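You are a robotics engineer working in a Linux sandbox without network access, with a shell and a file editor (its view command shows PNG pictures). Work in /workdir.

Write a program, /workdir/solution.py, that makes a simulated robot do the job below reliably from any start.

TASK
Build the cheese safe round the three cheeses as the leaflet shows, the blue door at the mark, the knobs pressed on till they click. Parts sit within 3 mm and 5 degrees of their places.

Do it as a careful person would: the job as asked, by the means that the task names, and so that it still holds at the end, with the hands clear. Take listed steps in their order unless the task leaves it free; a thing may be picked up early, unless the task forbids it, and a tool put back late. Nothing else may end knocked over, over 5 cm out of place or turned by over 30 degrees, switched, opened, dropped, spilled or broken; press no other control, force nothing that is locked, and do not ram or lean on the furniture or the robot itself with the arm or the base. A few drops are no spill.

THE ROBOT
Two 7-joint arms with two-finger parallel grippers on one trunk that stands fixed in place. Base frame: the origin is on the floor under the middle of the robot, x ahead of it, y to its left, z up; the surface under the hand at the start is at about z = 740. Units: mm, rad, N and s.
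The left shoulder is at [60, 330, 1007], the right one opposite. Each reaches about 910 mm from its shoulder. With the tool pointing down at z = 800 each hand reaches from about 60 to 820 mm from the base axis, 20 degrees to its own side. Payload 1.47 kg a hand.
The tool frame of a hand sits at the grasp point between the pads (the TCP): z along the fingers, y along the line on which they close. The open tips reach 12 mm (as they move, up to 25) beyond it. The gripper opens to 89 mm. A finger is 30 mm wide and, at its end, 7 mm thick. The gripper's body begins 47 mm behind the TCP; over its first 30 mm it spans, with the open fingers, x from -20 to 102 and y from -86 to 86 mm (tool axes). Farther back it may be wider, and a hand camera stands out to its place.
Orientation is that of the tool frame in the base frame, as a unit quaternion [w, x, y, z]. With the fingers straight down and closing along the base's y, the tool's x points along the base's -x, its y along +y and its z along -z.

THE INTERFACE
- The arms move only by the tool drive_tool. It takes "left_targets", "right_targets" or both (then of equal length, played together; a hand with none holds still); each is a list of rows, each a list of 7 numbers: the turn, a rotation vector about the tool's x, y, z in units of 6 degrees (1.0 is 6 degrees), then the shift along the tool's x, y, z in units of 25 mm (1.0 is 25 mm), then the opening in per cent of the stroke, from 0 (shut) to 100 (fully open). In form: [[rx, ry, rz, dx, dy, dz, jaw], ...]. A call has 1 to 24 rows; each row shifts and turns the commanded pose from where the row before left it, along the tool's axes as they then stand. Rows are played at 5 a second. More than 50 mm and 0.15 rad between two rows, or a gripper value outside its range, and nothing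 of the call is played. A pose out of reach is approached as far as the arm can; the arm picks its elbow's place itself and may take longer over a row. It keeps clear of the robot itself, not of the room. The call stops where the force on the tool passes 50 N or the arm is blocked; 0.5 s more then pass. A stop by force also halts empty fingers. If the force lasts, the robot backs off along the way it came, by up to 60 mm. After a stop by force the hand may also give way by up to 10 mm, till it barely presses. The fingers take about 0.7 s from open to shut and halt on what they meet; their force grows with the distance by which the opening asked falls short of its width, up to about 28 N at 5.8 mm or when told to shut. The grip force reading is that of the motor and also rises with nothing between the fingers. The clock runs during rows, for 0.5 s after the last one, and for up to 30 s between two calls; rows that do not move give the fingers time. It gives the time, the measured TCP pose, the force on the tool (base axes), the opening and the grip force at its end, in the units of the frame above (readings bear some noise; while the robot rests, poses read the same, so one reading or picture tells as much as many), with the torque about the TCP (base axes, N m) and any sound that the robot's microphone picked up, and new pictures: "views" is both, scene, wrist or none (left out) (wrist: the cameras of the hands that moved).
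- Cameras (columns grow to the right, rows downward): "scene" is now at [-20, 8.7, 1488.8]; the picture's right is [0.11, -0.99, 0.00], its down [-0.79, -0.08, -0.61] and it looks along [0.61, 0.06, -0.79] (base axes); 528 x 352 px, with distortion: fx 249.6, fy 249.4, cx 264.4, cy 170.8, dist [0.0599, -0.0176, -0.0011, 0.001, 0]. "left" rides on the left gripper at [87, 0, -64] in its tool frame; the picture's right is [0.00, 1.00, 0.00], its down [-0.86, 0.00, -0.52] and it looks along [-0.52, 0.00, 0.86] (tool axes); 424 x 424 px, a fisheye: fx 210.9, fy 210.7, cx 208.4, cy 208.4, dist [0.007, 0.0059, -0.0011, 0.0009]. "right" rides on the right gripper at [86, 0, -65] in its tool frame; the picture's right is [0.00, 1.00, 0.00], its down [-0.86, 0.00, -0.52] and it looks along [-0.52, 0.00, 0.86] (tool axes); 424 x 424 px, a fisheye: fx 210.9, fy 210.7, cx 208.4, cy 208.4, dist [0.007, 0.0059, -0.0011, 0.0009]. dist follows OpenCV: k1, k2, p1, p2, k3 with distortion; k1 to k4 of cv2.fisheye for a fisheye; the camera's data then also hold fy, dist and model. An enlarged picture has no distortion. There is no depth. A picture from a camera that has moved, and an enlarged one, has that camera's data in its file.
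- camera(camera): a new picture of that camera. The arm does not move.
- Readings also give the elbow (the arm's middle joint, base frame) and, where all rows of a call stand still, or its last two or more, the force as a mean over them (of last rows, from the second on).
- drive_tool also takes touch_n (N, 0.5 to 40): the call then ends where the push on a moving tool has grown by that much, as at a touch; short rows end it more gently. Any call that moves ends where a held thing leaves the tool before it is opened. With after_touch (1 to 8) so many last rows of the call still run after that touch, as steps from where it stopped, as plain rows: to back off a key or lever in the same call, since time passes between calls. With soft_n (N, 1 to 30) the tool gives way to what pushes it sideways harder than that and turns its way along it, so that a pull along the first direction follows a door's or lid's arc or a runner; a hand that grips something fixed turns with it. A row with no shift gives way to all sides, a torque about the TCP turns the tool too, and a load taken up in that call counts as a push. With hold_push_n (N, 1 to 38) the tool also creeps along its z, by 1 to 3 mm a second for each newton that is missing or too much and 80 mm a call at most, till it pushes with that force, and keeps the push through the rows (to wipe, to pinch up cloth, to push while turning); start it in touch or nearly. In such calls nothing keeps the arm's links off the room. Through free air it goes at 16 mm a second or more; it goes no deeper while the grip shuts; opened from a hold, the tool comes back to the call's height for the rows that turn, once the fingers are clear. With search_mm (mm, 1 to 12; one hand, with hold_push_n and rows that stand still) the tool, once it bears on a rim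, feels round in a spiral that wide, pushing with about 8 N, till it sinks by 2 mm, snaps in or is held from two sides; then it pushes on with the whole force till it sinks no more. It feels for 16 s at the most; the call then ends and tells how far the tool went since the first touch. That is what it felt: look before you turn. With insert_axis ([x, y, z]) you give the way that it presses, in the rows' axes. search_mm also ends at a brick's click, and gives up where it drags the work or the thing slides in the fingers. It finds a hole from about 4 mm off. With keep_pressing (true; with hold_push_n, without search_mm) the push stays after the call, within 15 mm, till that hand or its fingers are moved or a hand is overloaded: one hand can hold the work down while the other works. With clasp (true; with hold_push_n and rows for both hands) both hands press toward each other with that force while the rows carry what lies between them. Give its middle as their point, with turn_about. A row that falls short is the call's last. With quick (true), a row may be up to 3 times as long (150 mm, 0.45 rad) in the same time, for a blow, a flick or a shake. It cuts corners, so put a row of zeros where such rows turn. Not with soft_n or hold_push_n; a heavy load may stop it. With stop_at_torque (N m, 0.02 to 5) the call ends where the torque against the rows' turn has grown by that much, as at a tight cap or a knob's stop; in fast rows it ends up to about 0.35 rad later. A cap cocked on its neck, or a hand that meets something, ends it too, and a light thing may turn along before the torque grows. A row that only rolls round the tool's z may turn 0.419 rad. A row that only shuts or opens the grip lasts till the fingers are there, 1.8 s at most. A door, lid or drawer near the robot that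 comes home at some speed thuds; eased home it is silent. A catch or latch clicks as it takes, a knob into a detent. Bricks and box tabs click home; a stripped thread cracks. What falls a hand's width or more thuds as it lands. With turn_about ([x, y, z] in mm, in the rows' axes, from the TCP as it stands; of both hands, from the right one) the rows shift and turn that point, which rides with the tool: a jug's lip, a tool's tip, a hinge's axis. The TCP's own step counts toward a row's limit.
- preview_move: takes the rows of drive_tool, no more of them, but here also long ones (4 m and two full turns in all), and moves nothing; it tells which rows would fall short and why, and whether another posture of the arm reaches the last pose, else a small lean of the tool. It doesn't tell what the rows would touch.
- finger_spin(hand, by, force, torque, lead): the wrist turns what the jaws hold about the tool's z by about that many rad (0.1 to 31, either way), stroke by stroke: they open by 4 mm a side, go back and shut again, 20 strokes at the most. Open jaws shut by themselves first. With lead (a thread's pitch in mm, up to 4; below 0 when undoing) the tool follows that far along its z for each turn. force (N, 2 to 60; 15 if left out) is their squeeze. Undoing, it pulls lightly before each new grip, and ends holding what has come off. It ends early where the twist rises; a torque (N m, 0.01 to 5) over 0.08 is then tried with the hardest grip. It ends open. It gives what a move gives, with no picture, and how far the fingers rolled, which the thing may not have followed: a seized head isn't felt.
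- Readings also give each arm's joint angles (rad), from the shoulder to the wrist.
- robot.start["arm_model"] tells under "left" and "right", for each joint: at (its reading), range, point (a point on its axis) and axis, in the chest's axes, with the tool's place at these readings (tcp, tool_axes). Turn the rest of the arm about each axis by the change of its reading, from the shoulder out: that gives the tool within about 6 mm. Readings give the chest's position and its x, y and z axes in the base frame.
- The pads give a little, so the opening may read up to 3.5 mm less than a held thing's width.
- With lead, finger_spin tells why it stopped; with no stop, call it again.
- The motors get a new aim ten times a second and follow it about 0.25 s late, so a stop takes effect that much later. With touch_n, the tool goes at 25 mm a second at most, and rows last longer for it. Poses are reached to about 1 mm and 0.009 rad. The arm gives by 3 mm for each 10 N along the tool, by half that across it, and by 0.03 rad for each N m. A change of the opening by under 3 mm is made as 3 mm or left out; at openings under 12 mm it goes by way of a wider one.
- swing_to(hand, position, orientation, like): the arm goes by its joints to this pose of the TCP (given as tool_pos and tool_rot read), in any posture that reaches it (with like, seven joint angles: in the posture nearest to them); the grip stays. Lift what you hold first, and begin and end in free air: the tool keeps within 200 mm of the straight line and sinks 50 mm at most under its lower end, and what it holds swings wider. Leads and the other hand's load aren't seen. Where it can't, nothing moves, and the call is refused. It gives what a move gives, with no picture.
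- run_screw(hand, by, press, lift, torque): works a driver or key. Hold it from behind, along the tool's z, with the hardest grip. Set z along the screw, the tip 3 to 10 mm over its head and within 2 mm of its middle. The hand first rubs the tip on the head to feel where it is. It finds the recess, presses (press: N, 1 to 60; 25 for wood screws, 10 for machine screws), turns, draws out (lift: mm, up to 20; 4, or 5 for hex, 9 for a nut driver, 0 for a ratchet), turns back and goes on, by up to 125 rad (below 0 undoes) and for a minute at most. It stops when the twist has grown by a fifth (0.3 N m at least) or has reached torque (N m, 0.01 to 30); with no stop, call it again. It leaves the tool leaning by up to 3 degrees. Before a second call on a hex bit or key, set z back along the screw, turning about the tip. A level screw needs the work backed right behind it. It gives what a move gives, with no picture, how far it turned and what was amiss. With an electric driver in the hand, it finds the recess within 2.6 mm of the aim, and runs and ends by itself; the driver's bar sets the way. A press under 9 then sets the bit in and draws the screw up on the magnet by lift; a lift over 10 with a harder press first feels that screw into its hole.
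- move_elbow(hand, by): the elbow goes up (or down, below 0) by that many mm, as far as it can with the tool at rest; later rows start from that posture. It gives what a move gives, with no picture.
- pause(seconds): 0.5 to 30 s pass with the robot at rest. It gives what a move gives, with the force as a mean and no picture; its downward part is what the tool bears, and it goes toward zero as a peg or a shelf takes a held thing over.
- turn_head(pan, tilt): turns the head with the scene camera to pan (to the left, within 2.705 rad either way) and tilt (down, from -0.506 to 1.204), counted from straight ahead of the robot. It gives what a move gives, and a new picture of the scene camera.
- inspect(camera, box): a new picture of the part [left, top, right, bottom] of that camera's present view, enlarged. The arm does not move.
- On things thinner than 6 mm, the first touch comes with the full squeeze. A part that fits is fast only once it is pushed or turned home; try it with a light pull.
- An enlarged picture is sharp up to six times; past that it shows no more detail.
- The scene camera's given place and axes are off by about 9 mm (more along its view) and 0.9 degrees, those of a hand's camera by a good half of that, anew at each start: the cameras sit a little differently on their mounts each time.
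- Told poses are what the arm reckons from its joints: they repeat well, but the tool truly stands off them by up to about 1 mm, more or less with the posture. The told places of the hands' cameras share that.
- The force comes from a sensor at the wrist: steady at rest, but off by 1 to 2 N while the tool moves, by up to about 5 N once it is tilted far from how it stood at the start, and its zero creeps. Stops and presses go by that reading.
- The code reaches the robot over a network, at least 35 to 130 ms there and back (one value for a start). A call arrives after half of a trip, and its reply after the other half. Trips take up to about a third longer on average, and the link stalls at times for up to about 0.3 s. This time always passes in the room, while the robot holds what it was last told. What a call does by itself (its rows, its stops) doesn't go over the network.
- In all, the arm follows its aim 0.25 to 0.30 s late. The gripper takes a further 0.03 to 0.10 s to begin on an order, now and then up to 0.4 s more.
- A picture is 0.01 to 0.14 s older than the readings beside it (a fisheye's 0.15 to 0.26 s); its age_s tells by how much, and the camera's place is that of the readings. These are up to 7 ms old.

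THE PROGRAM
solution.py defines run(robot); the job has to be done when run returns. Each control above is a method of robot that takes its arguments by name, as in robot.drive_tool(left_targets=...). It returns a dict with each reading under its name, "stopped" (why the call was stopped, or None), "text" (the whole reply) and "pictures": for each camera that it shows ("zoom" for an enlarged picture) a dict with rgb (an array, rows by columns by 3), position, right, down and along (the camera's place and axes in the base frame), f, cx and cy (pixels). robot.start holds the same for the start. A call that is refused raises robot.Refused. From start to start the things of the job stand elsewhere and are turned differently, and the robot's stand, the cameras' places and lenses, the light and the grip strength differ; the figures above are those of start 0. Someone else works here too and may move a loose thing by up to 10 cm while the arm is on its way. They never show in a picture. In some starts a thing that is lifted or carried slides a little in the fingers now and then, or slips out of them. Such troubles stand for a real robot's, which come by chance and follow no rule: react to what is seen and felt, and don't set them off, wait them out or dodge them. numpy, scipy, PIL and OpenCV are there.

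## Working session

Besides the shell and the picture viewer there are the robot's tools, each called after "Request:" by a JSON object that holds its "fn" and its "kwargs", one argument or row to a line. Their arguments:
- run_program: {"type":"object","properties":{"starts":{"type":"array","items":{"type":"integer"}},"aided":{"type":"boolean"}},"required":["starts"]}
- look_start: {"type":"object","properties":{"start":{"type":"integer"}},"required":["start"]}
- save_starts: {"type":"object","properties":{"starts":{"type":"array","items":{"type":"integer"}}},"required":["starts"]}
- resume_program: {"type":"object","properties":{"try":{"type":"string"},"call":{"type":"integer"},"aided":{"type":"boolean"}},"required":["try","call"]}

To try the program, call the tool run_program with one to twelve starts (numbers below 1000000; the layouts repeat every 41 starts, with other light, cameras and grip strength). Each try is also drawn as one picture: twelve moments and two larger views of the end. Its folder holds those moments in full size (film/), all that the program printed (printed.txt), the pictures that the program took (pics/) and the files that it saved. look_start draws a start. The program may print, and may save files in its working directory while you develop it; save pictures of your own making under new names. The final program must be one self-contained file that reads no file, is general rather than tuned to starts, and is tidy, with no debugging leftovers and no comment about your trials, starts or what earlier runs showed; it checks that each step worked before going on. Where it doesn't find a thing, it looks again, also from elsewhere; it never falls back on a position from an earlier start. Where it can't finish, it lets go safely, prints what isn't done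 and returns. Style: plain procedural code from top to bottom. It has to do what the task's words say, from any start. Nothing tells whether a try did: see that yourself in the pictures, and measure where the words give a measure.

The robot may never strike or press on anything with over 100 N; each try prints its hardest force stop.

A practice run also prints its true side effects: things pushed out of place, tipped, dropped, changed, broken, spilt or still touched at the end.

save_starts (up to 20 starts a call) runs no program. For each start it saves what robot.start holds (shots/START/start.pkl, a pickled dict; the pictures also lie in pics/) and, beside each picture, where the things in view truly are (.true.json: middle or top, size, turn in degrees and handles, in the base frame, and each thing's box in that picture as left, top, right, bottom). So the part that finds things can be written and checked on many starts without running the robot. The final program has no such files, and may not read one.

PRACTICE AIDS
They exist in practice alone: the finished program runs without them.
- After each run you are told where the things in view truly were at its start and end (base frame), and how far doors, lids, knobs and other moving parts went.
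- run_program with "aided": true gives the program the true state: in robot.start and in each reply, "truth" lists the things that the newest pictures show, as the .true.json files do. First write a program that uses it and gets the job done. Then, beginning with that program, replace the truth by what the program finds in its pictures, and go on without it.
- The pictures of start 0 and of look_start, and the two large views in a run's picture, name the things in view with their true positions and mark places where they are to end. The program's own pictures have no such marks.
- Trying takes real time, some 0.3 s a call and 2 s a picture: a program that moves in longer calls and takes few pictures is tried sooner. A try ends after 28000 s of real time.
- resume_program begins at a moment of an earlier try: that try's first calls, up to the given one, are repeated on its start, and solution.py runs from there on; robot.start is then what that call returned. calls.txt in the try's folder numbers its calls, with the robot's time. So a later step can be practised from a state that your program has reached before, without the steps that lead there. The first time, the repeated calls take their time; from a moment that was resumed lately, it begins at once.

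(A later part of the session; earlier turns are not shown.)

```bash
cd /workdir && cat src/a_head.py src/b_kit.py src/c_vision.py
```

```text
"""Build the cheese safe: base, cheeses, posts, gauze panels, roof, knobs, door.

Lengths are in mm and angles in degrees; poses are 4 x 4 matrices in the base frame of the robot.
"""
import itertools

import cv2
import numpy as np
from scipy.optimize import least_squares
from scipy.spatial.transform import Rotation
from scipy.stats import theilslopes

TABLE = 740.0
TOP = (240, 930, -660, 630)   # the part of the table that is searched: x and y, from and to
TURNS = np.arange(-180, 180, 4)
SHOULDER = {"left": np.array([60.0, 330.0, 1007.0]), "right": np.array([60.0, -330.0, 1007.0])}
UPPER_ARM, FOREARM, WRIST_OFFSET, HAND_LENGTH = 297.7, 351.2, 76.0, 246.7
STROKE = 88.9
SLIDING_ROOM = 15.0           # kept free under a carried thing, in case it slides in the fingers

link = {}     # the robot, its newest readings and the cameras' lenses
jaw = {}      # commanded opening of each hand
mount = {}    # measured error of each camera's place, as a twist
things = {}   # name -> pose of everything on the table
seat = {}     # name -> the rack or base that a thing stands in
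load = {}     # hand -> name of the thing it holds, and its pose in the tool's axes
fallen = set()   # what has slipped out of the fingers and has not been taken up again
fitted = []   # the parts that have been put in and checked


class Trouble(Exception):
    """A step did not work."""


# ---------------------------------------------------------------- geometry

def twist(values):
    """Pose from a shift and a rotation vector."""
    pose = np.eye(4)
    pose[:3, 3] = values[:3]
    pose[:3, :3] = cv2.Rodrigues(np.radians(np.array(values[3:], float)))[0]
    return pose


def untwist(pose):
    return np.r_[pose[:3, 3], np.degrees(Rotation.from_matrix(pose[:3, :3]).as_rotvec())]


def frame(x=0.0, y=0.0, z=0.0, yaw=0.0):
    return twist([x, y, z, 0, 0, yaw])


def pitch(angle):
    return twist([0, 0, 0, 0, angle, 0])


def inv(pose):
    return np.linalg.inv(pose)


def apply(pose, points):
    return np.asarray(points, float) @ pose[:3, :3].T + pose[:3, 3]


def yaw_of(pose):
    return np.degrees(np.arctan2(pose[..., 1, 0], pose[..., 0, 0]))


def wrap(angle):
    return (angle + 180.0) % 360.0 - 180.0


def raised(pose, height):
    return frame(z=height) @ pose


def upright(pose, z):
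    return frame(pose[0, 3], pose[1, 3], z, yaw_of(pose))


def apart(one, other):
    return float(np.linalg.norm(one[:2, 3] - other[:2, 3]))


def between(start, end, share):
    return start @ twist(untwist(inv(start) @ end) * share)


def ramp(value, zero, one):
    return np.clip((value - zero) / (one - zero), 0.0, 1.0)


def grip(x=0.0, y=0.0, z=0.0, yaw=0.0, tilt=0.0):
    """Tool pointing down with its camera on the side `yaw`; a positive tilt lifts the camera."""
    return frame(x, y, z, yaw) @ pitch(-tilt) @ np.diag([1.0, -1.0, -1.0, 1.0])


def box(x0, x1, y0, y1, z0, z1):
    return np.array([[x0, y0, z0], [x1, y1, z1]], float)


def polygon(corners, z):
    points = [(x, y, z) for x, y in corners]
    return list(zip(points, points[1:] + points[:1]))


def rectangle(x, y, half_x, half_y, z):
    return polygon([(x + half_x * a, y + half_y * b) for a, b in ((-1, -1), (1, -1), (1, 1), (-1, 1))], z)


def prism(corners, z0, z1):
    return polygon(corners, z0) + polygon(corners, z1) + [((x, y, z0), (x, y, z1)) for x, y in corners]


def cuboid(solid):
    (x0, y0, z0), (x1, y1, z1) = solid
    return prism([(x0, y0), (x1, y0), (x1, y1), (x0, y1)], z0, z1)


def hole(edges):
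    return [(end, start) for start, end in edges]


def circle(x, y, radius, z, count=16):
    turns = np.arange(count) * 2 * np.pi / count
    return np.c_[x + radius * np.cos(turns), y + radius * np.sin(turns), np.full(count, float(z))]


def hoop(x, y, radius, z, count=16):
    return polygon(circle(x, y, radius, z, count)[:, :2], z)


def lattice(xs, ys, zs):
    return np.array(list(itertools.product(xs, ys, zs)), float)


def skin(solids, gap):
    """Points spread over the faces of boxes."""
    points = []
    for solid in solids:
        grid = lattice(*[np.linspace(a, b, int(np.ceil((b - a) / gap)) + 1) for a, b in solid.T])
        points.append(grid[((grid == solid[0]) | (grid == solid[1])).any(1)])
    return np.vstack(points)


def distance_to(points, solids):
    """Signed distance of each point from the nearest of the (pose, box) solids."""
    nearest = np.full(np.shape(points)[:-1], 1000.0)
    for pose, solid in solids:
        out = np.abs((points - pose[:3, 3]) @ pose[:3, :3] - solid.mean(0)) - (solid[1] - solid[0]) / 2
        nearest = np.minimum(nearest, np.linalg.norm(np.maximum(out, 0), axis=-1) + np.minimum(out.max(-1), 0))
    return nearest


# ---------------------------------------------------------------- the kit
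# Each shape has its origin under its middle (a post: at its shoulder). The door side is -y.

BASE_TOP, POST_TOP, PIN_TOP, TENON = 30.0, 130.0, 151.0, 16.0
HALF_PANEL, PANEL_TOP, DOOR_FRAME, DOOR_TOP, HALF_BLOCK = 72.4, 128.0, 146.0, 166.0, 26.0
ROOF_TOP, HANDLE_TOP, CHEESE_TOP, KNOB_TOP = 10.0, 34.0, 36.0, 21.0
CHEESES, POSTS, PANELS, KNOBS = (["%s %d" % (kind, index + 1) for index in range(count)]
                                 for kind, count in (("cheese", 3), ("post", 4), ("panel", 3), ("knob", 4)))
RINGS = [(0.0, 31.5), (-36.4, -31.5), (36.4, -31.5)]
CORNERS = [(-80, -80, 0), (80, -80, 90), (80, 80, 180), (-80, 80, -90)]
PIN = (-4.0, -4.0)
POST_OUTLINE = [(-12, -12), (12, -12), (12, -3.6), (7, -3.6), (7, 3.6), (12, 3.6), (12, 12),
                (3.6, 12), (3.6, 7), (-3.6, 7), (-3.6, 12), (-12, 12)]
SLOTS = (-63, -21, 21, 63)
RACKED = {"post rack": {name: frame(x, 0, 24) for name, x in zip(POSTS, (-90, -30, 30, 90))},
          "panel rack": {name: frame(0, y, 6) for name, y in zip(PANELS + ["door"], SLOTS)}}

SOLIDS = {
    "base": [box(-105, 105, -105, 105, 0, BASE_TOP)],
    "cheese": [box(-25, 25, -10, 10, 0, CHEESE_TOP), box(-10, 10, -25, 25, 0, CHEESE_TOP),
               box(-19, 19, -19, 19, 0, CHEESE_TOP)],
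    "post": [box(-12, 12, -12, 12, 0, POST_TOP), box(-8, 0, -8, 0, POST_TOP, PIN_TOP), box(-7, 7, -7, 7, -TENON, 0)],
    "panel": [box(-HALF_PANEL, HALF_PANEL, -3, 3, 0, PANEL_TOP)],
    "door": [box(-HALF_PANEL, HALF_PANEL, -3, 3, 0, DOOR_FRAME),
             box(-HALF_BLOCK, HALF_BLOCK, -7, 7, DOOR_FRAME, DOOR_TOP)],
    "roof": [box(-105, 105, -105, 105, 0, ROOF_TOP), box(-35, 35, -7, 7, ROOF_TOP, HANDLE_TOP)],
    "knob": [box(-9, 9, -9, 9, 0, KNOB_TOP)],
    "post rack": [box(-120, 120, -30, 30, 0, 24)],
    "panel rack": [box(-86, 86, -79.5, 79.5, 0, 28)],
    "leaflet": [box(-215, 215, 0, 130, 0, 100), box(-215, 215, 20, 130, 100, 200), box(-215, 215, 40, 130, 200, 310)],
}

EDGES = {
    "base": rectangle(0, 0, 105, 105, BASE_TOP) + hole(rectangle(0, -97, 35, 5.5, BASE_TOP))
    + hole([edge for x, y, _ in CORNERS for edge in rectangle(x, y, 7.6, 7.6, BASE_TOP)]),
    "post": [apply(frame(yaw=turn), edge) for turn in (0, 90, 180, 270)
             for edge in polygon([(12, 3.6), (12, 12), (3.6, 12)], POST_TOP)[:2]],
    "post rack": cuboid(SOLIDS["post rack"][0]),
    "panel rack": cuboid(SOLIDS["panel rack"][0]) + [edge for y in SLOTS for edge in rectangle(0, y, 73.5, 3.5, 28)],
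    "panel": rectangle(0, 0, HALF_PANEL, 3, PANEL_TOP),
    "door": rectangle(0, 0, HALF_PANEL, 3, DOOR_FRAME) + cuboid(SOLIDS["door"][0])[8:],
    "roof": rectangle(0, 0, 105, 105, ROOF_TOP) + rectangle(0, 0, 105, 105, 0) + hole(rectangle(0, -80, 73.5, 4, ROOF_TOP))
    + hole([edge for x, y, _ in CORNERS for edge in hoop(1.05 * x, 1.05 * y, 4.6, ROOF_TOP, 12)]),
}

GROOVE = polygon([(12, -3.6), (7, -3.6), (7, 3.6), (12, 3.6)], POST_TOP)[:3]
HELD_EDGES = {"post": prism(POST_OUTLINE, 0, POST_TOP), "panel": cuboid(SOLIDS["panel"][0]),
              "door": cuboid(SOLIDS["door"][0])}
LIT = ("base", "post", "panel", "roof")
ROUND = {"cheese": [(22, 0), (25, 6), (25, 30), (22, 36)],
         "knob": [(4.3, 0), (8.9, 0), (9.4, 0.5), (9.4, 15.7), (4, 21)]}
TOPPLED = {"cheese": (90,), "knob": (90, 135, 180)}   # the leans at which they can come to rest

SPAN = np.linspace(-95, 95, 7)
PATCHES = {
    "base": [("wood", 1.0, np.vstack([lattice([-97, 97], SPAN, [BASE_TOP]), lattice([-50, 50], [-97, 97], [BASE_TOP])])),
             ("wood", -0.5, np.vstack([lattice([-125, 125], SPAN, [15]), lattice(SPAN, [-125, 125], [15])])),
             ("blue", 0.6, lattice([-29, -24, 24, 29], [-97], [BASE_TOP])),
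             ("dark", 0.6, lattice([-82, -78, 78, 82], [-82, -78, 78, 82], [BASE_TOP])),
             ("dark", 0.4, np.vstack([circle(x, y, 29, BASE_TOP + 3, 8) for x, y in RINGS]))],
    "roof": [("wood", 1.0, np.vstack([lattice(SPAN, [-97, -60, 60, 97], [ROOF_TOP]),
                                      lattice([-97, 97], [-30, 0, 30], [ROOF_TOP])])),
             ("wood", -0.5, np.vstack([lattice([-115, 115], SPAN, [ROOF_TOP]), lattice(SPAN, [-120, 120], [ROOF_TOP])])),
             ("dark", 0.7, lattice([-28, -14, 0, 14, 28], [0], [16, 28])),
             ("wood", -0.5, lattice(np.linspace(-65, 65, 7), [-80], [ROOF_TOP]))],
    "cheese": [("warm", 0.7, np.vstack([circle(0, 0, 22, 4, 8), circle(0, 0, 22, 33, 8)])),
               ("wood", 0.5, circle(0, 0, 15, 36, 8)), ("yellow", 0.3, circle(0, 0, 20, 8, 8)),
               ("warm", -1.8, circle(0, 0, 46, 18))],
    "knob": [("dark", 1.0, np.vstack([circle(0, 0, 6, 3, 6), circle(0, 0, 6, 16, 6)])),
             ("dark", -1.5, circle(0, 0, 23, 10)), ("covered", -0.5, circle(0, 0, 23, 10))],
    "post": [("wood", 1.0, lattice([-7, 7], [-7, 7], [30, 80, 128]))],
    "panel": [("wood", 1.0, np.vstack([lattice(np.linspace(-68, 68, 7), [0], [124]), lattice([-67, 67], [0], [60, 90])]))],
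    "door": [("blue", 1.0, np.vstack([lattice(np.linspace(-68, 68, 7), [0], [140]), lattice([-18, 0, 18], [0], [160])]))],
    "post rack": [("dark", 1.0, lattice(np.linspace(-116, 116, 9), [-27, 27], [2, 24])),
                  ("dark", -0.5, np.vstack([lattice([-60, 0, 60], [-38, 38], [0, 24]), lattice([-128, 128], [0], [0, 24])]))],
    "panel rack": [("dark", 1.0, skin([box(-82, 82, -75, 75, 28, 28)], 42)),
                   ("dark", -0.5, lattice([-102, 102], [-60, 0, 60], [12]))],
    "leaflet": [("white", 1.0, lattice(np.linspace(-200, 200, 11), [8], [12])),
                ("white", 0.5, lattice([-200, 0, 200], [30], [100])),
                ("white", -1.0, np.vstack([lattice(np.linspace(-200, 200, 9), [-12], [0]),
                                           lattice([-222, 222], [8], [12])]))],
}
ON_WOOD = {"cheese": [("yellow", 1.0, np.vstack([circle(0, 0, 18, 6, 8), circle(0, 0, 18, 18, 8)])),
                      ("yellow", -1.0, circle(0, 0, 46, 18))],
           "knob": PATCHES["knob"][:2]}
LEAST_SCORE = {"base": 0.55, "roof": 0.6, "post rack": 0.5, "panel rack": 0.45, "leaflet": 0.5, "cheese": 0.66, "knob": 0.5}
LARGE = ["base", "roof", "post rack", "panel rack", "leaflet"]


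def kind_of(name):
    return name.rstrip(" 0123456789")


def lean_of(pose):
    return np.degrees(np.arccos(np.clip(pose[2, 2], -1, 1)))


def resting(kind, lean):
    """Pose of a cheese or knob that rests over the origin with its top leant toward +x."""
    pose = pitch(lean) @ frame(z=-ROUND[kind][-1][1] / 2)
    return raised(pose, -apply(pose, [(radius, 0, z) for radius, z in ROUND[kind]])[:, 2].min())


def lying(name):
    return lean_of(things[name]) > 45


def footing(name):
    """The upright pose under the middle of a thing, also if it has toppled."""
    return things[name] @ inv(resting(kind_of(name), lean_of(things[name]))) if lying(name) else things[name]


def solids_of(names):
    return [(things[name], solid) for name in names for solid in SOLIDS[kind_of(name)]]


def all_but(*names):
    return solids_of([name for name in things if name not in names])


def finger_reach(opening):
    """How far the finger tips stand beyond the tool point."""
    return np.sqrt(55.0 ** 2 - (opening / 2 - 8.6) ** 2) - 30.0


def hand_solids(opening):
    half, tip = opening / 2, finger_reach(opening)
    solids = [box(-30, 30, -53, 53, -150, -49), box(-52, -30, -20, 20, -120, -70), box(-45, 45, -45, 45, -280, -140)]
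    for y0, y1, z0, z1, x in ((half, half + 7, tip - 10, tip, 15), (half, half + 11, tip - 46, tip - 10, 15),
                              (half / 2 + 3, half + 22, tip - 56, tip - 46, 14),
                              (half / 2 + 3, half + 38, tip - 64, tip - 56, 10),
                              (half / 2 + 3, 60 + 0.31 * opening, tip - 90, tip - 64, 10)):
        solids += [box(-x, x, y0, y1, z0, z1), box(-x, x, -y1, -y0, z0, z1)]
    return solids


CAMERA_SOLIDS = [box(72, 103, -12, 12, -90, -50), box(30, 75, -6, 6, -125, -80)]


# ---------------------------------------------------------------- seeing

def picture(raw, camera):
    told = np.eye(4)
    told[:3] = np.array([raw["right"], raw["down"], raw["along"], raw["position"]], float).T
    told[:3, :3] = Rotation.from_matrix(told[:3, :3]).as_matrix()
    hand = camera if camera in SHOULDER else link["at work"]
    hidden_by = [(tool(hand), solid + [[-0.5], [0.5]]) for solid in hand_solids(opening(hand))]
    soft = cv2.GaussianBlur(np.asarray(raw["rgb"], np.float32), (0, 0), 0.7)
    return dict(raw, camera=camera, told=told, soft=soft, hidden_by=hidden_by)


def eye_of(pic):
    return pic["told"] @ twist(mount[pic["camera"]])


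def project(lens, eye, points):
    local = apply(inv(eye), points)
    k = lens.get("dist")
    if lens.get("model") == "fisheye":
        radius = np.hypot(local[..., 0], local[..., 1]) + 1e-9
        angle = np.arctan2(radius, local[..., 2])
        flat = local[..., :2] * (angle * np.polyval([k[3], k[2], k[1], k[0], 1], angle ** 2) / radius)[..., None]
    else:
        flat = local[..., :2] / np.maximum(local[..., 2:], 1e-3)
        if k is not None:
            square = np.minimum((flat ** 2).sum(-1, keepdims=True), 3.0)
            flat = flat * np.polyval([k[4], k[1], k[0], 1], square)
    return flat * [lens["f"], lens.get("fy", lens["f"])] + [lens["cx"] - 0.5, lens["cy"] - 0.5]


def in_picture(pic, pixels, border=2):
    rows, columns = pic["soft"].shape[:2]
    return ((pixels > border) & (pixels < [columns - 1 - border, rows - 1 - border])).all(-1)


def sample(image, pixels):
    pixels = pixels.astype(np.float32)
    return cv2.remap(image, pixels[..., 0], pixels[..., 1], cv2.INTER_LINEAR, borderMode=cv2.BORDER_REPLICATE)


def hidden(points, eye, solids):
    """Which points lie behind one of the solids."""
    result = np.zeros(len(points), bool)
    for pose, solid in solids:
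        back = inv(pose)
        start = apply(back, points)
        way = apply(back, eye[:3, 3]) - start + 1e-9
        low, high = (solid[0] + 0.1 - start) / way, (solid[1] - 0.1 - start) / way
        result |= np.maximum(np.minimum(low, high).max(1), 0) < np.minimum(np.maximum(low, high).min(1), 1)
    return result


def colours(pic):
    """Maps from 0 to 1 of the kit's colours, judged against the green of the table."""
    if "colours" not in pic:
        tone = np.log(pic["soft"] + 8.0)
        green = (tone[..., 1] - tone[..., 0] > 0.13) & (tone[..., 1] - tone[..., 2] > 0.1) & (tone[..., 1] > 3.8)
        if green.mean() > 0.02:
            link["green", pic["camera"]] = np.median(tone[green], 0)
        tone = tone - link.get(("green", pic["camera"]), np.log([98.0, 133.0, 100.0]))
        red, blue, light = tone[..., 0] - tone[..., 1], tone[..., 2] - tone[..., 1], tone[..., 1]
        warm = ramp(red, 0.2, 0.34) * ramp(red - blue, 0.25, 0.4)
        wood = warm * ramp(light, -0.25, -0.05) * ramp(red, 0.8, 0.65)
        green = ramp(red, 0.25, 0.12) * ramp(blue, 0.3, 0.18) * ramp(light, -1.1, -0.8)
        maps = {"green": green, "covered": 1 - green, "warm": warm, "wood": wood, "dark": (warm - wood) * ramp(red, 0.4, 0.55),
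                "yellow": warm * ramp(blue, -0.12, -0.22) * ramp(light, -0.5, -0.3) * ramp(red, 0.7, 0.6),
                "blue": ramp(blue - red, 0.25, 0.45) * ramp(blue, 0.25, 0.4),
                "white": ramp(red, 0.12, 0.22) * ramp(blue, 0.08, 0.18) * ramp(light, 0.0, 0.2)}
        pic["colours"] = {name: image.astype(np.float32) for name, image in maps.items()}
    return pic["colours"]


def plan_view(pics, colour, xs, ys, z):
    """One colour as seen on a level plane; later pictures cover earlier ones."""
    points = np.stack(np.meshgrid(xs, ys, [z], indexing="ij"), -1)[:, :, 0]
    layer = np.zeros(points.shape[:2], np.float32)
    for pic in pics:
        pixels = project(pic, eye_of(pic), points)
        layer = np.where(in_picture(pic, pixels), sample(colours(pic)[colour], pixels), layer)
    return layer


def spot(pics, patches, area, yaws=(0.0,), count=1, gap=3.0, z=TABLE, known=()):
    """The best places (score, pose) within an area for a pattern of coloured patches. A patch with a weight
    below zero counts against a place. Where one of the known solids is seen, the pictures tell nothing."""
    pad = int(max(np.abs(points[:, :2]).sum(1).max() for _, _, points in patches) / gap) + 2
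    xs, ys = (np.arange(low - pad * gap, high + (pad + 1) * gap, gap) for low, high in (area[:2], area[2:]))
    rows, columns, grid = len(xs) - 2 * pad, len(ys) - 2 * pad, lattice(xs, ys, [z])
    layers, padded, eye = {}, [(pose, solid + [[-4], [4]]) for pose, solid in known], eye_of(pics[0])
    for colour, against, height in {(colour, weight < 0, up) for colour, weight, points in patches for up in points[:, 2]}:
        layer, rays = plan_view(pics, colour, xs, ys, z + height), grid + [0, 0, height] - eye[:3, 3]
        ends = eye[:3, 3] + rays * (z + 5 - eye[2, 3]) / rays[:, 2:]
        layer[hidden(ends, eye, padded).reshape(layer.shape)] = 0.0 if against else 0.4
        layers[colour, against, height] = layer
    best, best_yaw = np.full((rows, columns), -9.0), np.zeros((rows, columns))
    for yaw in yaws:
        score = np.zeros((rows, columns), np.float32)
        for colour, weight, points in patches:
            cells = np.rint(apply(frame(yaw=yaw), points)[:, :2] / gap).astype(int) + pad
            for (i, j), height in zip(cells, points[:, 2]):
                score += layers[colour, weight < 0, height][i:i + rows, j:j + columns] * np.float32(weight / len(points))
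        score = cv2.GaussianBlur(score, (0, 0), 0.7)
        best_yaw[score > best] = yaw
        best = np.maximum(best, score)
    best /= sum(weight for _, weight, _ in patches if weight > 0)
    size = min(np.linalg.norm(points[:, :2], axis=1).max() for _, _, points in patches)
    found = []
    for _ in range(count):
        i, j = np.unravel_index(best.argmax(), best.shape)
        found.append((float(best[i, j]), frame(xs[i + pad], ys[j + pad], z, best_yaw[i, j])))
        best[np.hypot(*np.ogrid[-i:rows - i, -j:columns - j]) * gap < 1.5 * size + 8] = -9.0
    return found


def outline(pic, kind, pose, edges, others):
    """Visible points along the edges of a shape, in its own axes, each with its edge's direction."""
    if edges is not None:
        return points_along(pic, pose, edges, others + [(pose, solid) for solid in SOLIDS[kind]])
    rim = np.vstack([circle(0, 0, radius, z, 48) for radius, z in ROUND[kind]])
    rim = rim[cv2.convexHull(project(pic, eye_of(pic), apply(pose, rim)).astype(np.float32), returnPoints=False)[:, 0]]
    level = apply(inv(pose), eye_of(pic)[:3, 3])[2]
    end = [] if 0 < level < ROUND[kind][-1][1] else hoop(0, 0, *ROUND[kind][0 if level <= 0 else -1], 32)
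    return points_along(pic, pose, list(zip(rim, np.roll(rim, 1, 0))) + end, others)


def points_along(pic, pose, edges, solids):
    eye, edges = eye_of(pic), np.array(edges, float)
    lengths = np.linalg.norm(edges[:, 1] - edges[:, 0], axis=1)
    counts = np.clip(lengths / 1.2, 1, 10 + lengths / 8).astype(int)
    which = np.repeat(np.arange(len(edges)), counts)
    share = np.concatenate([(np.arange(count) + 1.0) / (count + 1) for count in counts])
    way = (edges[:, 1] - edges[:, 0])[which]
    points = edges[which, 0] + share[:, None] * way
    world = apply(pose, points)
    seen = in_picture(pic, project(pic, eye, world), 4) & ~hidden(world, eye, solids + pic["hidden_by"])
    return points[seen], (way / lengths[which, None])[seen]


def edge_profiles(pic, pose, points, ways, reach, lit=False):
    """Pixels and normals of edge points, and the contrast at each half pixel along the normals.
    With `lit`, an edge counts in full only if its left side is the lighter one."""
    eye = eye_of(pic)
    pixels = project(pic, eye, apply(pose, points))
    along = project(pic, eye, apply(pose, points + 0.1 * ways)) - pixels
    along /= np.linalg.norm(along, axis=1, keepdims=True) + 1e-12
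    normals = along[:, ::-1] * [1, -1]
    line = pixels[:, None] + np.arange(-2 * reach - 1, 2 * reach + 2)[None, :, None] * normals[:, None] / 2
    tone = sum(sample(pic["soft"], line + side * along[:, None]) for side in (-1.5, 0, 1.5)) / 360
    step = tone[:, 2:] - tone[:, :-2]
    return pixels, normals, np.linalg.norm(step, axis=2) * np.where(lit & (step[..., 0] < 0), 0.03, 1.0)


def sensitivity(pic, pose, points, normals):
    """How far each edge point moves across its edge, in pixels, per mm or degree of the shape."""
    eye = eye_of(pic)
    pixels = project(pic, eye, apply(pose, points))
    return np.stack([((project(pic, eye, apply(pose @ twist(step), points)) - pixels) * normals).sum(1) / 0.01
                     for step in 0.01 * np.eye(6)], 1)


def edge_matches(pic, pose, points, ways, reach, lit):
    """Edge points with the pixel and normal of the edge found next to each."""
    pixels, normals, contrast = edge_profiles(pic, pose, points, ways, reach, lit)
    peak = (contrast[:, 1:-1] >= contrast[:, :-2]) & (contrast[:, 1:-1] > contrast[:, 2:])
    nearness = np.exp(-(np.arange(1 - 2 * reach, 2 * reach) / (1.5 * reach)) ** 2)
    strength = contrast[:, 1:-1] * peak
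    index, rows = (np.sqrt(strength) * nearness).argmax(1), np.arange(len(points))
    before, middle, after = (contrast[rows, index + shift] for shift in range(3))
    offset = (index + 1 - 2 * reach + 0.5 * (before - after) / np.minimum(before - 2 * middle + after, -1e-6)) / 2
    good = strength[rows, index] > 0.025
    return points[good], (pixels + offset[:, None] * normals)[good], normals[good]


def fit(pics, kind, pose, span, slack=None, edges=None, others=(), pivot=np.eye(4)):
    """Lay a shape's edges on the pictures. It is searched within `span` (a twist about `pivot`), then eased
    in within `slack`. Gives the pose and the share of its visible edges that was found."""
    lit = edges is None and kind in LIT
    edges = EDGES.get(kind) if edges is None else edges
    span = np.array(span, float)
    free = np.flatnonzero(span)
    slack = span if slack is None else np.array(slack, float)

    def views(at):
        shapes = [(pic, *outline(pic, kind, at @ inv(pivot), edges, list(others))) for pic in pics]
        return [(pic, apply(inv(pivot), points), ways @ pivot[:3, :3]) for pic, points, ways in shapes if len(points)]

    pose = pose @ pivot
    for scale, steps in ((1.0, 21), (0.2, 11)):
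        tries = np.zeros((steps ** len(free), 6))
        tries[:, free] = list(itertools.product(*[np.linspace(-scale, scale, steps) * span[i] for i in free]))
        score, toll = np.zeros(len(tries)), 0.015 * ((tries[:, free] / span[free]) ** 2).sum(1)
        for pic, points, ways in views(pose):
            moves = sensitivity(pic, pose, points, edge_profiles(pic, pose, points, ways, 1)[1])
            far = np.abs(moves) @ span * scale
            reach = int(min(far.max(), 150)) + 3
            contrast = edge_profiles(pic, pose, points, ways, reach, lit)[2]
            width = max(0.7, np.median(far) / (steps - 1))
            contrast = cv2.dilate(contrast / (contrast + 0.1), np.ones((1, 2 * int(width) + 1), np.uint8))
            contrast = cv2.GaussianBlur(contrast, (0, 0), width, sigmaY=0.01)
            for row, move in zip(contrast, moves):
                score += row[np.clip(np.rint(2 * (tries @ move + reach)).astype(int), 0, len(row) - 1)] - toll
        pose = pose @ twist(tries[score.argmax()])
    start, share = pose, 0.0
    for reach in (4, 3, 2, 2):
        rows, misses, total = [np.zeros((0, 6))], [np.zeros(0)], 0
        for pic, points, ways in views(pose):
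            total += len(points)
            points, pixels, normals = edge_matches(pic, pose, points, ways, reach, lit)
            rows.append(sensitivity(pic, pose, points, normals))
            misses.append(((pixels - project(pic, eye_of(pic), apply(pose, points))) * normals).sum(1))
        rows, misses = np.vstack(rows) * slack, np.concatenate(misses)
        if len(misses) < 12:
            return pose @ inv(pivot), 0.0
        moved, step = untwist(inv(start) @ pose) / np.maximum(slack, 1e-3) * (slack > 0), np.zeros(6)
        for _ in range(6):
            weights = 1 / (1 + ((misses - rows @ step) / (0.2 * reach)) ** 2) ** 2
            step = np.linalg.solve((rows.T * weights) @ rows + np.eye(6), (rows.T * weights) @ misses - moved)
        pose = pose @ twist(step * slack)
        share = np.count_nonzero(np.abs(misses - rows @ step) < 1.0) / total
    return pose @ inv(pivot), share


def turned_by_grooves(pic, pose):
    """A post's pose, turned by quarters so that its grooves lie where the picture shows them.
    A groove on the far side shows less plainly than one that faces the camera."""
    turns, grooved = [pose @ frame(yaw=turn) for turn in (0, 90, 180, 270)], []
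    for turn in turns:
        points, ways = points_along(pic, turn, GROOVE, [])
        contrast = edge_profiles(pic, turn, points, ways, 2, True)[2].max(1) if len(points) else np.zeros(1)
        facing = np.cos(np.arctan2(*apply(inv(turn), eye_of(pic)[:3, 3])[1::-1]))
        grooved.append(np.mean(contrast / (contrast + 0.1)) - 0.12 * facing)
    return turns[np.argmax(grooved + np.roll(grooved, -1))]
```

```bash
cd /workdir && cat src/d_motion.py
```

```text
# ---------------------------------------------------------------- moving

def call(command, **arguments):
    try:
        reply = getattr(link["robot"], command)(**arguments)
    except link["robot"].Refused as refusal:
        raise Trouble("the robot refused: %s" % refusal)
    link["now"].update(reply)
    link["heard"] += " ".join(line for line in reply["text"].splitlines() if line.startswith("heard"))
    return reply


def tool(hand):
    pose = frame(*link["now"][hand + "_tool_pos"])
    pose[:3, :3] = Rotation.from_quat(np.roll(link["now"][hand + "_tool_rot"], -1)).as_matrix()
    return pose


def opening(hand):
    return link["now"][hand + "_gripper_width"]


def force(hand):
    return np.array(link["now"][hand + "_contact_force"], float)


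def wrist_of(hand, pose):
    return pose[..., :3, 3] - HAND_LENGTH * pose[..., :3, 2] - SHOULDER[hand]


def heading(hand, pose):
    wrist = wrist_of(hand, pose)
    return np.degrees(np.arctan2(wrist[..., 1], wrist[..., 0]))


def wrist_turn(hand, pose):
    return wrap(yaw_of(pose) - heading(hand, pose))


def spare_reach(hand, pose):
    wrist = wrist_of(hand, pose)
    along = (wrist * pose[..., :3, 2]).sum(-1)
    return UPPER_ARM + FOREARM - np.hypot(along, np.sqrt((wrist ** 2).sum(-1) - along ** 2) - WRIST_OFFSET)


def within_reach(hand, pose, spare=6.0):
    """The pose, drawn level toward the shoulder as far as the arm needs."""
    inward = frame(yaw=heading(hand, pose))[:3, 0]
    for _ in range(8):
        pose = frame(*inward * min(spare_reach(hand, pose) - spare, 0.0)) @ pose
    return pose


def swing(hand, pose):
    """Go by the joints to a pose, in the plain posture with the elbow up."""
    wrist, side = wrist_of(hand, pose), np.sign(SHOULDER[hand][1])
    out = np.hypot(*wrist[:2]) - WRIST_OFFSET
    span, lean = np.hypot(out, wrist[2]), np.arctan2(out, wrist[2])
    upper = lean - np.arccos((UPPER_ARM ** 2 + span ** 2 - FOREARM ** 2) / (2 * UPPER_ARM * span)) - 0.177
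    fore = lean + np.arccos((FOREARM ** 2 + span ** 2 - UPPER_ARM ** 2) / (2 * FOREARM * span)) + 0.223
    like = [-side * np.radians(heading(hand, pose)), upper, 0.0, fore - upper, 0.0, np.pi - fore,
            side * np.radians(wrist_turn(hand, pose))]
    call("swing_to", hand=hand, position=pose[:3, 3].tolist(), like=[float(angle) for angle in like],
         orientation=np.roll(Rotation.from_matrix(pose[:3, :3]).as_quat(), 1).tolist())


def drive(hand, poses, pace=40.0, **options):
    """Take the tool from where it stands through the poses, `pace` mm a row. Tells why it stopped, if it did."""
    rows, here = [], tool(hand)
    for pose in poses:
        whole = untwist(inv(here) @ pose)
        count = int(max(np.linalg.norm(whole[:3]) / pace, np.linalg.norm(whole[3:]) / min(8.4, pace / 2))) + 1
        marks = [between(here, pose, index / count) for index in range(count + 1)]
        for before, after in zip(marks, marks[1:]):
            step = untwist(inv(before) @ after)
            rows.append(np.r_[step[3:] / 6, step[:3] / 25, np.clip(100 * jaw[hand] / STROKE, 0, 100)].tolist())
        here = pose
    for first in range(0, len(rows), 24):
        stopped = call("drive_tool", **{hand + "_targets": rows[first:first + 24]}, **options)["stopped"]
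        check_load(hand, stopped)
        if stopped:
            return stopped
    return None


def empty(hand, kind):
    """Whether the fingers have closed farther than a thing of some kind would let them."""
    return opening(hand) < max(HANDLING[kind][0] - 4.5, jaw[hand] + 0.9)


def check_load(hand, stopped):
    """Notice if the held thing has left the fingers. Right over a seat, it is likely to have fallen into that;
    anywhere else it has to be searched for."""
    if hand not in load:
        return
    name, held = load[hand]
    if empty(hand, kind_of(name)) or "left the tool" in (stopped or ""):
        link["fell"] = tool(hand) @ held
        for place, holder in (link["taken from"], link["bound for"]):
            if holder and name != "roof" and apart(link["fell"], place) < 8:
                things[name], seat[name] = place, holder
        del load[hand]
        fallen.add(name)
        raise Trouble("the %s slipped out of the fingers" % kind_of(name))


def rise(hand, height, pace=20.0, **options):
    return drive(hand, [raised(tool(hand), height)], pace, **options)


def set_jaw(hand, width):
    jaw[hand] = width
    drive(hand, [tool(hand)])


def hand_points(width):
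    return skin(hand_solids(width) + CAMERA_SOLIDS, 14.0)


def body_of(hand):
    """Points on the hand and on what it holds, in the tool's axes."""
    if hand not in load:
        return np.vstack([hand_points(opening(hand)), hand_points(jaw[hand])])
    name, held = load[hand]
    return np.vstack([hand_points(opening(hand)), apply(held, skin(SOLIDS[kind_of(name)], 12.0))])


def room_for(body, pose, solids):
    """How far points that ride with the tool stay from the solids and from all below them, up to 60 mm."""
    points, room = apply(pose, body), 60.0
    for place, solid in solids:
        middle, size = apply(place, solid.mean(0)), np.abs(place[:3, :3]) @ (solid[1] - solid[0]) / 2
        near = points[(points[:, 2] < middle[2] + size[2] + room) & (np.abs(points - middle)[:, :2] < size[:2] + room).all(1)]
        room = np.min(distance_to(np.maximum(near, [-np.inf, -np.inf, middle[2]]), [(place, solid)]), initial=room)
    return float(room)


def column(hand, pose, height):
    """Poses from one straight up to a height, bent toward the shoulder where the arm ends."""
    spare = min(6.0, spare_reach(hand, pose))
    return [within_reach(hand, raised(pose, up), spare)
            for up in np.linspace(0, height - pose[2, 3], int((height - pose[2, 3]) / 38) + 2)]


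def crossing(hand, start, end):
    """Poses between two, turning the way that the wrist allows."""
    turn = wrist_turn(hand, end) - wrist_turn(hand, start) + heading(hand, end) - heading(hand, start)
    count = int(max(np.linalg.norm(end[:3, 3] - start[:3, 3]) / 38, abs(turn) / 7.5)) + 1
    unturned = end.copy()
    unturned[:3, :3] = frame(yaw=-turn)[:3, :3] @ end[:3, :3]
    poses = [between(start, unturned, index / count) for index in range(count + 1)]
    for index, pose in enumerate(poses):
        pose[:3, :3] = frame(yaw=turn * index / count)[:3, :3] @ pose[:3, :3]
    return [within_reach(hand, pose, min(6.0, spare_reach(hand, start), spare_reach(hand, end))) for pose in poses]


def distinct(poses):
    return [pose for before, pose in zip(poses, poses[1:]) if not np.allclose(before, pose, atol=1e-3)]


def travel(hand, goal):
    """Go to a pose by the lowest way that is clear of everything, feeling the way down where it is narrow."""
    start, body, solids = tool(hand), body_of(hand), all_but()
    at_ends = min(room_for(body, start, solids), room_for(body, goal, solids))
    ways = []
    for height in max(start[2, 3], goal[2, 3]) + np.array([0, 20, 45, 75, 110, 150, 200, 260, 320]):
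        up, down = column(hand, start, height), column(hand, goal, height)[::-1]
        across = crossing(hand, up[-1], down[0])
        short = len(across) <= 3 and height == max(start[2, 3], goal[2, 3])
        overhead = min(room_for(body, pose, solids) for pose in across) - (min(at_ends - 1, 20) if short else 20)
        spare = min(overhead, min(room_for(body, pose, solids) for pose in up + down) - min(at_ends - 1, 8), 0)
        ways.append((spare, min(overhead - SLIDING_ROOM * (hand in load and not short), 0), up + across, down))
        if ways[-1][:2] == (0, 0) or height > 1150:
            break
    spare, _, over, down = max(ways, key=lambda way: way[:2])
    if spare < -6 or room_for(body, goal, solids) < 0:
        raise Trouble("no clear way for the %s hand" % hand)
    roomy = len(list(itertools.takewhile(lambda pose: room_for(body, pose, solids) > 11, down[1:]))) + 1
    pace = 25.0 if hand in load and load[hand][0] in KNOBS else 40.0
    if (drive(hand, distinct([start] + over + down[:roomy]), pace) or drive(hand, distinct(down[roomy - 1:]), touch_n=8.0)
            or np.linalg.norm(tool(hand)[:3, 3] - goal[:3, 3]) > 8):
        raise Trouble("the %s hand was stopped on its way" % hand)


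def park_pose(hand):
    side = np.sign(SHOULDER[hand][1])
    return grip(300, 500 * side, 1100, 90 * side)


def twisted(hand):
    """Whether the arm has wound itself far from the plain posture."""
    return abs(link["now"][hand + "_joint angles"][2]) > 1.4


def park(hand):
    """Take the hand out of the way, and unwind the arm there."""
    try:
        travel(hand, park_pose(hand))
    except Trouble:
        if room_for(body_of(hand), raised(tool(hand), -50), all_but()) < 30:
            raise
    swing(hand, park_pose(hand))
```

```bash
cd /workdir && cat src/e_find.py
```

```text
# ---------------------------------------------------------------- finding things

def zoom(camera, eye, points):
    """An enlarged picture of the part of a camera's view that shows the points."""
    lens = link["lens", camera]
    size = np.array(lens["soft"].shape[1::-1], float)
    local = apply(inv(eye), points)
    flat = np.clip(local[:, :2] / np.maximum(local[:, 2:], 1.0), -1.3, 1.3)
    half = size * max(np.max(np.ptp(flat, axis=0) / size) / 2, (0.33 if camera in SHOULDER else 0.15) / size[1])
    window = (flat.min(0) + flat.max(0)) / 2 + half * np.array([[-1, -1], [1, -1], [1, 1], [-1, 1]])
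    pixels = np.clip(project(lens, np.eye(4), np.c_[window, np.ones(4)]), 0, size)
    left, top = np.maximum(pixels[0], [pixels[3, 0], pixels[1, 1]])
    right, bottom = np.minimum(pixels[2], [pixels[1, 0], pixels[3, 1]])
    if min(right - left, bottom - top) < 20:
        return picture(call("camera", camera=camera)["pictures"][camera], camera)
    return picture(call("inspect", camera=camera, box=[left, top, right, bottom])["pictures"]["zoom"], camera)


def look(hand, points=None):
    """A picture from a hand at rest: the whole view, or enlarged round the points."""
    call("pause", seconds=0.5)
    if points is None:
        return picture(call("camera", camera=hand)["pictures"][hand], hand)
    return zoom(hand, tool(hand) @ link["holder", hand] @ twist(mount[hand]), points)


def overview():
    """Pictures of the table from the head."""
    whole = link["head"] = picture(call("turn_head", pan=next(link["pans"]), tilt=0.85)["pictures"]["scene"], "scene")
    tiles = [lattice(xs, ys, [TABLE, TABLE + 60]) for xs in ((260, 610), (590, 980))
             for ys in ((-650, -210), (-230, 210), (190, 630))]
    return [whole] + [zoom("scene", eye_of(whole), tile) for tile in tiles]


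def riders(name):
    return [other for other in things if seat.get(other) == name]


def relocate(name, pose):
    """Note a thing's new place; what stands in it goes along. Once the roof is on, it stands for the whole safe."""
    if name == "roof" and name in fitted:
        name, pose = "base", pose @ inv(things[name]) @ things["base"]
    for other in riders(name):
        things[other] = pose @ inv(things[name]) @ things[other]
    things[name] = pose


def pattern(name):
    """The coloured patches of a thing together with all that stands in it."""
    others, kind = riders(name), kind_of(name)
    return (ON_WOOD if kind in ROUND and footing(name)[2, 3] > TABLE + 5 else PATCHES)[kind] + [
        (colour, 2 * weight / max(len(others), 4), np.round(apply(inv(things[name]) @ things[other], points)))
        for other in others for colour, weight, points in PATCHES[kind_of(other)] if weight > 0]


def loose(names):
    return [name for name in names if name in things and name not in seat]


def missing():
    held = [name for name, _ in load.values()]
    return [name for name in LARGE + CHEESES + KNOBS if name not in things and name not in held]


def find_edge(pics):
    xs, ys = np.arange(150.0, 700.0, 2.0), np.arange(-300.0, 301.0, 20.0)
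    green = cv2.erode(plan_view(pics, "green", xs, ys, TABLE - 35), np.ones((7, 1), np.uint8)) > 0.7
    link["edge"] = theilslopes(xs[green.argmax(0)] - 6, ys, method="joint")[:2]


def forget(name):
    for other in riders(name) + [name]:
        del things[other]
        seat.pop(other, None)


def survey(pics):
    """Look in pictures for the things whose places are not known."""
    survey_roof(pics)
    for name in [name for name in missing() if name in LARGE]:
        things[name] = np.eye(4)
        for other, place in RACKED.get(name, {}).items():
            things[other], seat[other] = place, name
        sweep = {"leaflet": 44, "post rack": 90}.get(name, 180)
        (score, pose), = spot(pics, pattern(name), TOP, np.arange(-sweep, sweep, 3) - 90)
        relocate(name, pose)
        if score < LEAST_SCORE[name]:
            forget(name)
    for kind in ROUND:
        wanted = [name for name in missing() if kind_of(name) == kind]
        if wanted:
            found = spot(pics, PATCHES[kind], TOP, count=len(wanted), known=all_but())
            things.update({name: pose for name, (score, pose) in zip(wanted, found) if score > LEAST_SCORE[kind]})
    survey_tops(pics)


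def top_of_safe():
    return "roof" if "roof" in fitted else "base"


def survey_roof(pics):
    """Look for the fallen roof near where it fell: on the table, and on the posts."""
    if "roof" in fallen and "roof" not in things:
        (x, y), yaws = link["fell"][:2, 3], yaw_of(link["fell"]) + np.arange(-45, 46, 3)
        score, pose = max((spot(pics, PATCHES["roof"], (x - 180, x + 180, y - 180, y + 180), yaws, z=z)[0]
                           for z in (TABLE, TABLE + BASE_TOP + POST_TOP + 10)), key=lambda found: found[0])
        if score > 0.5:
            things["roof"] = pose


def survey_tops(pics):
    """Look for fallen cheeses and knobs on the roof and on the open base."""
    for holder, name in itertools.product(sorted({"roof", top_of_safe()}), sorted(fallen)):
        if holder in things and kind_of(name) in ROUND and name not in things:
            (x, y, z), solid = things[holder][:3, 3], SOLIDS[holder][0]
            found = spot(pics, ON_WOOD[kind_of(name)], (x - 145, x + 145, y - 145, y + 145), count=5,
                         z=z + solid[1, 2], known=all_but())
            found = [pose for score, pose in found if score > 0.5 and distance_to(pose[:3, 3], [(things[holder], solid)]) < 1]
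            if found:
                things[name] = found[0]


def fit_large(pics, name, others):
    """Fit a large thing close to where it is thought to be, and farther off if that suits better."""
    near, far = (fit(pics, name, things[name], [span, span, 0, 0, 0, span / 3], [span, span, 0.5, 0.1, 0.1, 2], others=others)
                 for span in (6, 16))
    pose, share = far if far[1] > near[1] + 0.03 else near
    return upright(pose, things[name][2, 3]), share


def refine(pics, name):
    """Better the place of a large thing by its edges in the head's enlarged pictures."""
    pose, share = fit_large(pics[1:], name, all_but(name))
    if share > 0.6:
        relocate(name, pose)


def follow(pics, name):
    """Look whether a thing has been moved a little way, and note where to. Tells whether it has."""
    (x, y, z), yaw, known = footing(name)[:3, 3], yaw_of(footing(name)), all_but(name, *riders(name))
    yaws = [yaw] if kind_of(name) in ROUND else yaw + np.arange(-45, 46, 3)
    (stays, _), = spot(pics, pattern(name), (x - 3, x + 3, y - 3, y + 3), [yaw], z=z, known=known)
    (score, pose), = spot(pics, pattern(name), (x - 135, x + 135, y - 135, y + 135), yaws, z=z, known=known)
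    if score < max(LEAST_SCORE[kind_of(name)], stays + 0.1):
        return False
    relocate(name, pose)
    return True


def on_table(points):
    """How far points lie behind the table's front edge."""
    return points[..., 0] - np.polyval(link["edge"], points[..., 1])


def adjust(camera, pics, poses, spread, base_known):
    """Find the error of a camera's place, and with it the base's place, from the base's edges in its pictures.
    `spread` is what the camera's shift, its turn and the arm's own error in each view may amount to."""
    scale = np.r_[np.repeat(spread[:2], 3), np.full(3, 0.01 if base_known else 1e3), np.full(3 * len(pics), spread[2])]
    matches = [edge_matches(pic, pose, *outline(pic, "base", pose, EDGES["base"], []), 2, True)
               for pic, pose in zip(pics, poses)]

    def misses(values):
        base = things["base"] @ frame(values[6], values[7], 0, values[8])
        eyes = [frame(*error) @ pic["told"] @ twist(values[:6]) for pic, error in zip(pics, values[9:].reshape(-1, 3))]
        pixels = np.concatenate([((project(pic, eye, apply(base, points)) - found) * normals).sum(1)
                                 for pic, eye, (points, found, normals) in zip(pics, eyes, matches)])
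        return np.r_[pixels / (1 + (pixels / 0.5) ** 2) ** 0.25, values / scale]

    solved = least_squares(misses, np.r_[mount[camera], np.zeros(len(scale) - 6)], x_scale="jac")
    mount[camera] = solved.x[:6]
    relocate("base", things["base"] @ frame(solved.x[6], solved.x[7], 0, solved.x[8]))
    return max(np.median(np.abs(solved.fun)) / 0.6, np.abs(solved.x[9:]).max() / 2.5) < 1


def corners_of(solids, margin):
    return np.vstack([apply(pose, lattice(*(solid + [[-margin], [margin]]).T)) for pose, solid in solids])


def carried():
    return [(tool(hand) @ held, solid) for hand, (name, held) in load.items() for solid in SOLIDS[kind_of(name)]]


def fit_base(pics, pose, others=()):
    """Lay the base on pictures from a camera whose place is not yet known well."""
    return max((fit(pics, "base", raised(pose, height), [7, 7, 0, 0, 0, 4], [9, 9, 9, 1, 1, 4], others=others)
                for height in (0, -5, 5, -10, 10)), key=lambda found: found[1])


def calibrate(hand):
    """Look at the base from four sides to learn how the hand's camera sits."""
    pics, poses = [], []
    for turn, aside in ((-85, 0), (-25, 70), (25, -70), (85, 0)):
        facing = heading(hand, grip(*things["base"][:3, 3]))
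        view = frame(*things["base"][:2, 3], 0, facing) @ grip(-10, aside, TABLE + 245, turn)
        travel(hand, within_reach(hand, view, 15))
        pic = look(hand, corners_of(solids_of(["base"]), 20))
        x, y = things["base"][:2, 3]
        (_, pose), = spot([pic], PATCHES["base"], (x - 130, x + 130, y - 130, y + 130), TURNS)
        pose, share = fit_base([pic], pose, all_but("base"))
        if share < 0.6:
            raise Trouble("the %s camera does not see the base" % hand)
        if apart(pose, things["base"]) > 20:
            relocate("base", upright(pose, TABLE))
        pics.append(pic)
        poses.append(pose)
    relocate("base", upright(poses[-1], TABLE))
    if not adjust(hand, pics, poses, (5.0, 0.35, 0.5), False):
        mount[hand] = np.zeros(6)
        raise Trouble("the views of the base do not agree")


def register_head(pics):
    """Learn how the head's camera sits from the base, whose place is known."""
    (_, pose), = spot(pics, PATCHES["base"], TOP, TURNS)
    tiles = [pic for pic in pics[1:] if len(outline(pic, "base", pose, EDGES["base"], [])[0]) > 40]
    adjust("scene", tiles, [fit_base(tiles, pose)[0]] * len(tiles), (8.0, 0.6, 0.01), True)


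def recognise_round(pic, name, others):
    """Measure a cheese or knob, whether it stands or has toppled."""
    kind, (x, y, z) = kind_of(name), footing(name)[:3, 3]
    (score, foot), = spot([pic], pattern(name), (x - 15, x + 15, y - 15, y + 15), [yaw_of(footing(name))], 1, 1.5, z, others)
    pose, share = fit([pic], kind, foot, [4, 4, 0, 0, 0, 0], others=others)
    for lean in TOPPLED[kind] if share < 0.85 else ():
        rest, turning = resting(kind, lean), lean < 180
        for turn in range(0, 360, 30) if turning else (0,):
            tried, merit = fit([pic], kind, foot @ frame(yaw=turn) @ rest, [6, 6, 0, 0, 0, 18 * turning],
                               others=others, pivot=inv(rest))
            if merit > max(share, 0.7):
                pose, share = tried, merit
    return pose if score > 0.6 * LEAST_SCORE[kind] and share > 0.6 else None


def recognise_fallen_roof(pic, others):
    """Measure the roof where it may lie flat, on the tips of the pins, or askew on something."""
    level = upright(things["roof"], TABLE + (BASE_TOP + POST_TOP) * (things["roof"][2, 3] > TABLE + 100))
    starts = [level, raised(level, PIN_TOP - POST_TOP)] + [level @ twist([0, 0, 11, x, y, 0]) for x, y, _ in circle(0, 0, 7, 0, 8)]
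    for span in (16, 5):
        found = sorted((fit([pic], "roof", start, [span, span, 0, 0, 0, span / 3], [span, span, 6, 3, 3, 2], others=others)
                        for start in starts), key=lambda one: -one[1])
        starts = [pose for pose, _ in found[:3]]
    return starts[0] if found[0][1] > 0.6 else None


def recognise_racked(pic, name, others):
    """Measure a post or sheet in its rack. A sheet may lean to either side of its slot."""
    kind, place = kind_of(name), things[seat[name]] @ RACKED[seat[name]][name]
    if kind == "post":
        pose, share = fit([pic], kind, place, [3, 3, 0, 0, 0, 2], others=others)
        return turned_by_grooves(pic, pose) if share > 0.4 else None
    found = [fit([pic], kind, place @ twist([0, 0, 0, lean, 0, 0]), [1, 4, 0, 0, 0, 2], others=others) for lean in (0, 2.7, -2.7)]
    pose, share = max(found, key=lambda one: one[1] - 0.02 * lean_of(one[0]))
    return pose if share > 0.55 else None


def recognise(pic, name):
    """Measure a thing close to where it is thought to be. Gives its pose, or None."""
    kind, others = kind_of(name), all_but(name) + carried()
    if kind in ROUND:
        return recognise_round(pic, name, others)
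    if name == "roof" and name in fallen:
        return recognise_fallen_roof(pic, others)
    if seat.get(name) in RACKED:
        return recognise_racked(pic, name, others)
    if kind in HELD_EDGES:
        pose, share = fit([pic], kind, things[name], [3, 3, 0, 0, 0, 3], edges=HELD_EDGES[kind], others=others)
    else:
        pose, share = fit_large([pic], name, others)
    return pose if share > 0.55 else None


def locate(hand, name, pic=None):
    """Look at a thing from the hand. Tells whether it is where it was thought to be; if not, notes where it went."""
    if seat.get(name) in RACKED and not locate(hand, seat[name]):
        return False
    points = corners_of(solids_of([name]), 18)
    points[:, 2] = np.maximum(points[:, 2], points[:, 2].max() - 60)
    pic, before = pic or look(hand, points), things[name]
    pose = recognise(pic, name)
    if pose is not None:
        turned = np.linalg.norm(untwist(inv(before) @ pose)[3:])
        near = apart(pose, before) < 18 + 12 * (kind_of(name) in ROUND) and turned < 20
        relocate(name, pose)
        return near
    if not (name == "roof" and name in fallen) and follow([look(hand)], seat.get(name, name)):
        return False
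    if name in fallen or (kind_of(name) in ROUND and name not in seat):
        forget(name)
    raise Trouble("the %s is not where it was" % kind_of(name))


def fit_load(hand, pic, held, span, slack):
    """Lay the held thing on a picture, first across the jaws and then between them. Gives its pose in the
    tool's axes and its merit: the share of its edges that was found, less a little for having slid,
    most of all sideways."""
    name, before = load[hand]
    kind, pose = kind_of(name), tool(hand) @ held
    free = np.array([1, 1, 1, 1, kind not in ROUND, 1])
    for wide, near in ((0 * free, slack * np.array([0, 1, 0, 1, 0, 1])), (span * free, slack * free)):
        pose, share = fit([pic], kind, pose, wide, near, HELD_EDGES.get(kind), all_but(), inv(held))
    slide = untwist(inv(tool(hand)) @ pose @ inv(before))
    way = tool(hand)[:3, :3] @ slide[:3]
    return inv(tool(hand)) @ pose, share - 0.003 * (abs(way[2]) + 3 * np.hypot(*way[:2]) + abs(slide[4]))


def search_load(hand, pic, slack):
    """Find the held thing in a picture, wherever in the jaws it may have slid."""
    name, held = load[hand]
    depths, tips = ((0, 10), (0,)) if kind_of(name) in ROUND else ((0, 12, 24), (0, -8, 8, -16, 16))
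    starts = [twist([x, 0, z, 0, tip, 0]) @ held for x in (0, -10, 10) for z in depths for tip in tips]
    for count in (6, 2, 1):
        found = sorted((fit_load(hand, pic, start, [6, 0, 7, 0, 5, 0], slack) for start in starts), key=lambda one: -one[1])
        starts = [pose for pose, _ in found[:count]]
    if found[0][1] < 0.45:
        raise Trouble("the %s is not seen in the fingers" % kind_of(name))
    load[hand] = name, starts[0]


def edge_on(hand):
    """Whether the hand holds a sheet by its faces, so that its camera sees only the edge, which tells little."""
    name, held = load[hand]
    return kind_of(name) in ("panel", "door") and not by_ends(name, inv(held))


def measure_load(hand):
    """See how the held thing lies in the fingers now."""
    name, held = load[hand]
    pic = look(hand, corners_of(carried(), 12))
    if edge_on(hand):
        load[hand] = name, fit_load(hand, pic, held, [0] * 6, [0.5, 1, 0, 0.5, 0, 0.7])[0]
    else:
        search_load(hand, pic, [2, 1, 2, 0.5, 2, 0.7])
    link["hanging"] = force(hand)[2]


def wake(robot):
    link.update({"robot": robot, "now": dict(robot.start), "heard": "", "at work": "right", "bound for": (None, None),
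                 "pans": itertools.cycle((0.0, 0.1, -0.1))})
    for camera, raw in robot.start["pictures"].items():
        link["lens", camera], mount[camera] = picture(raw, camera), np.zeros(6)
    for hand in SHOULDER:
        link["holder", hand], jaw[hand] = inv(tool(hand)) @ link["lens", hand]["told"], STROKE
```

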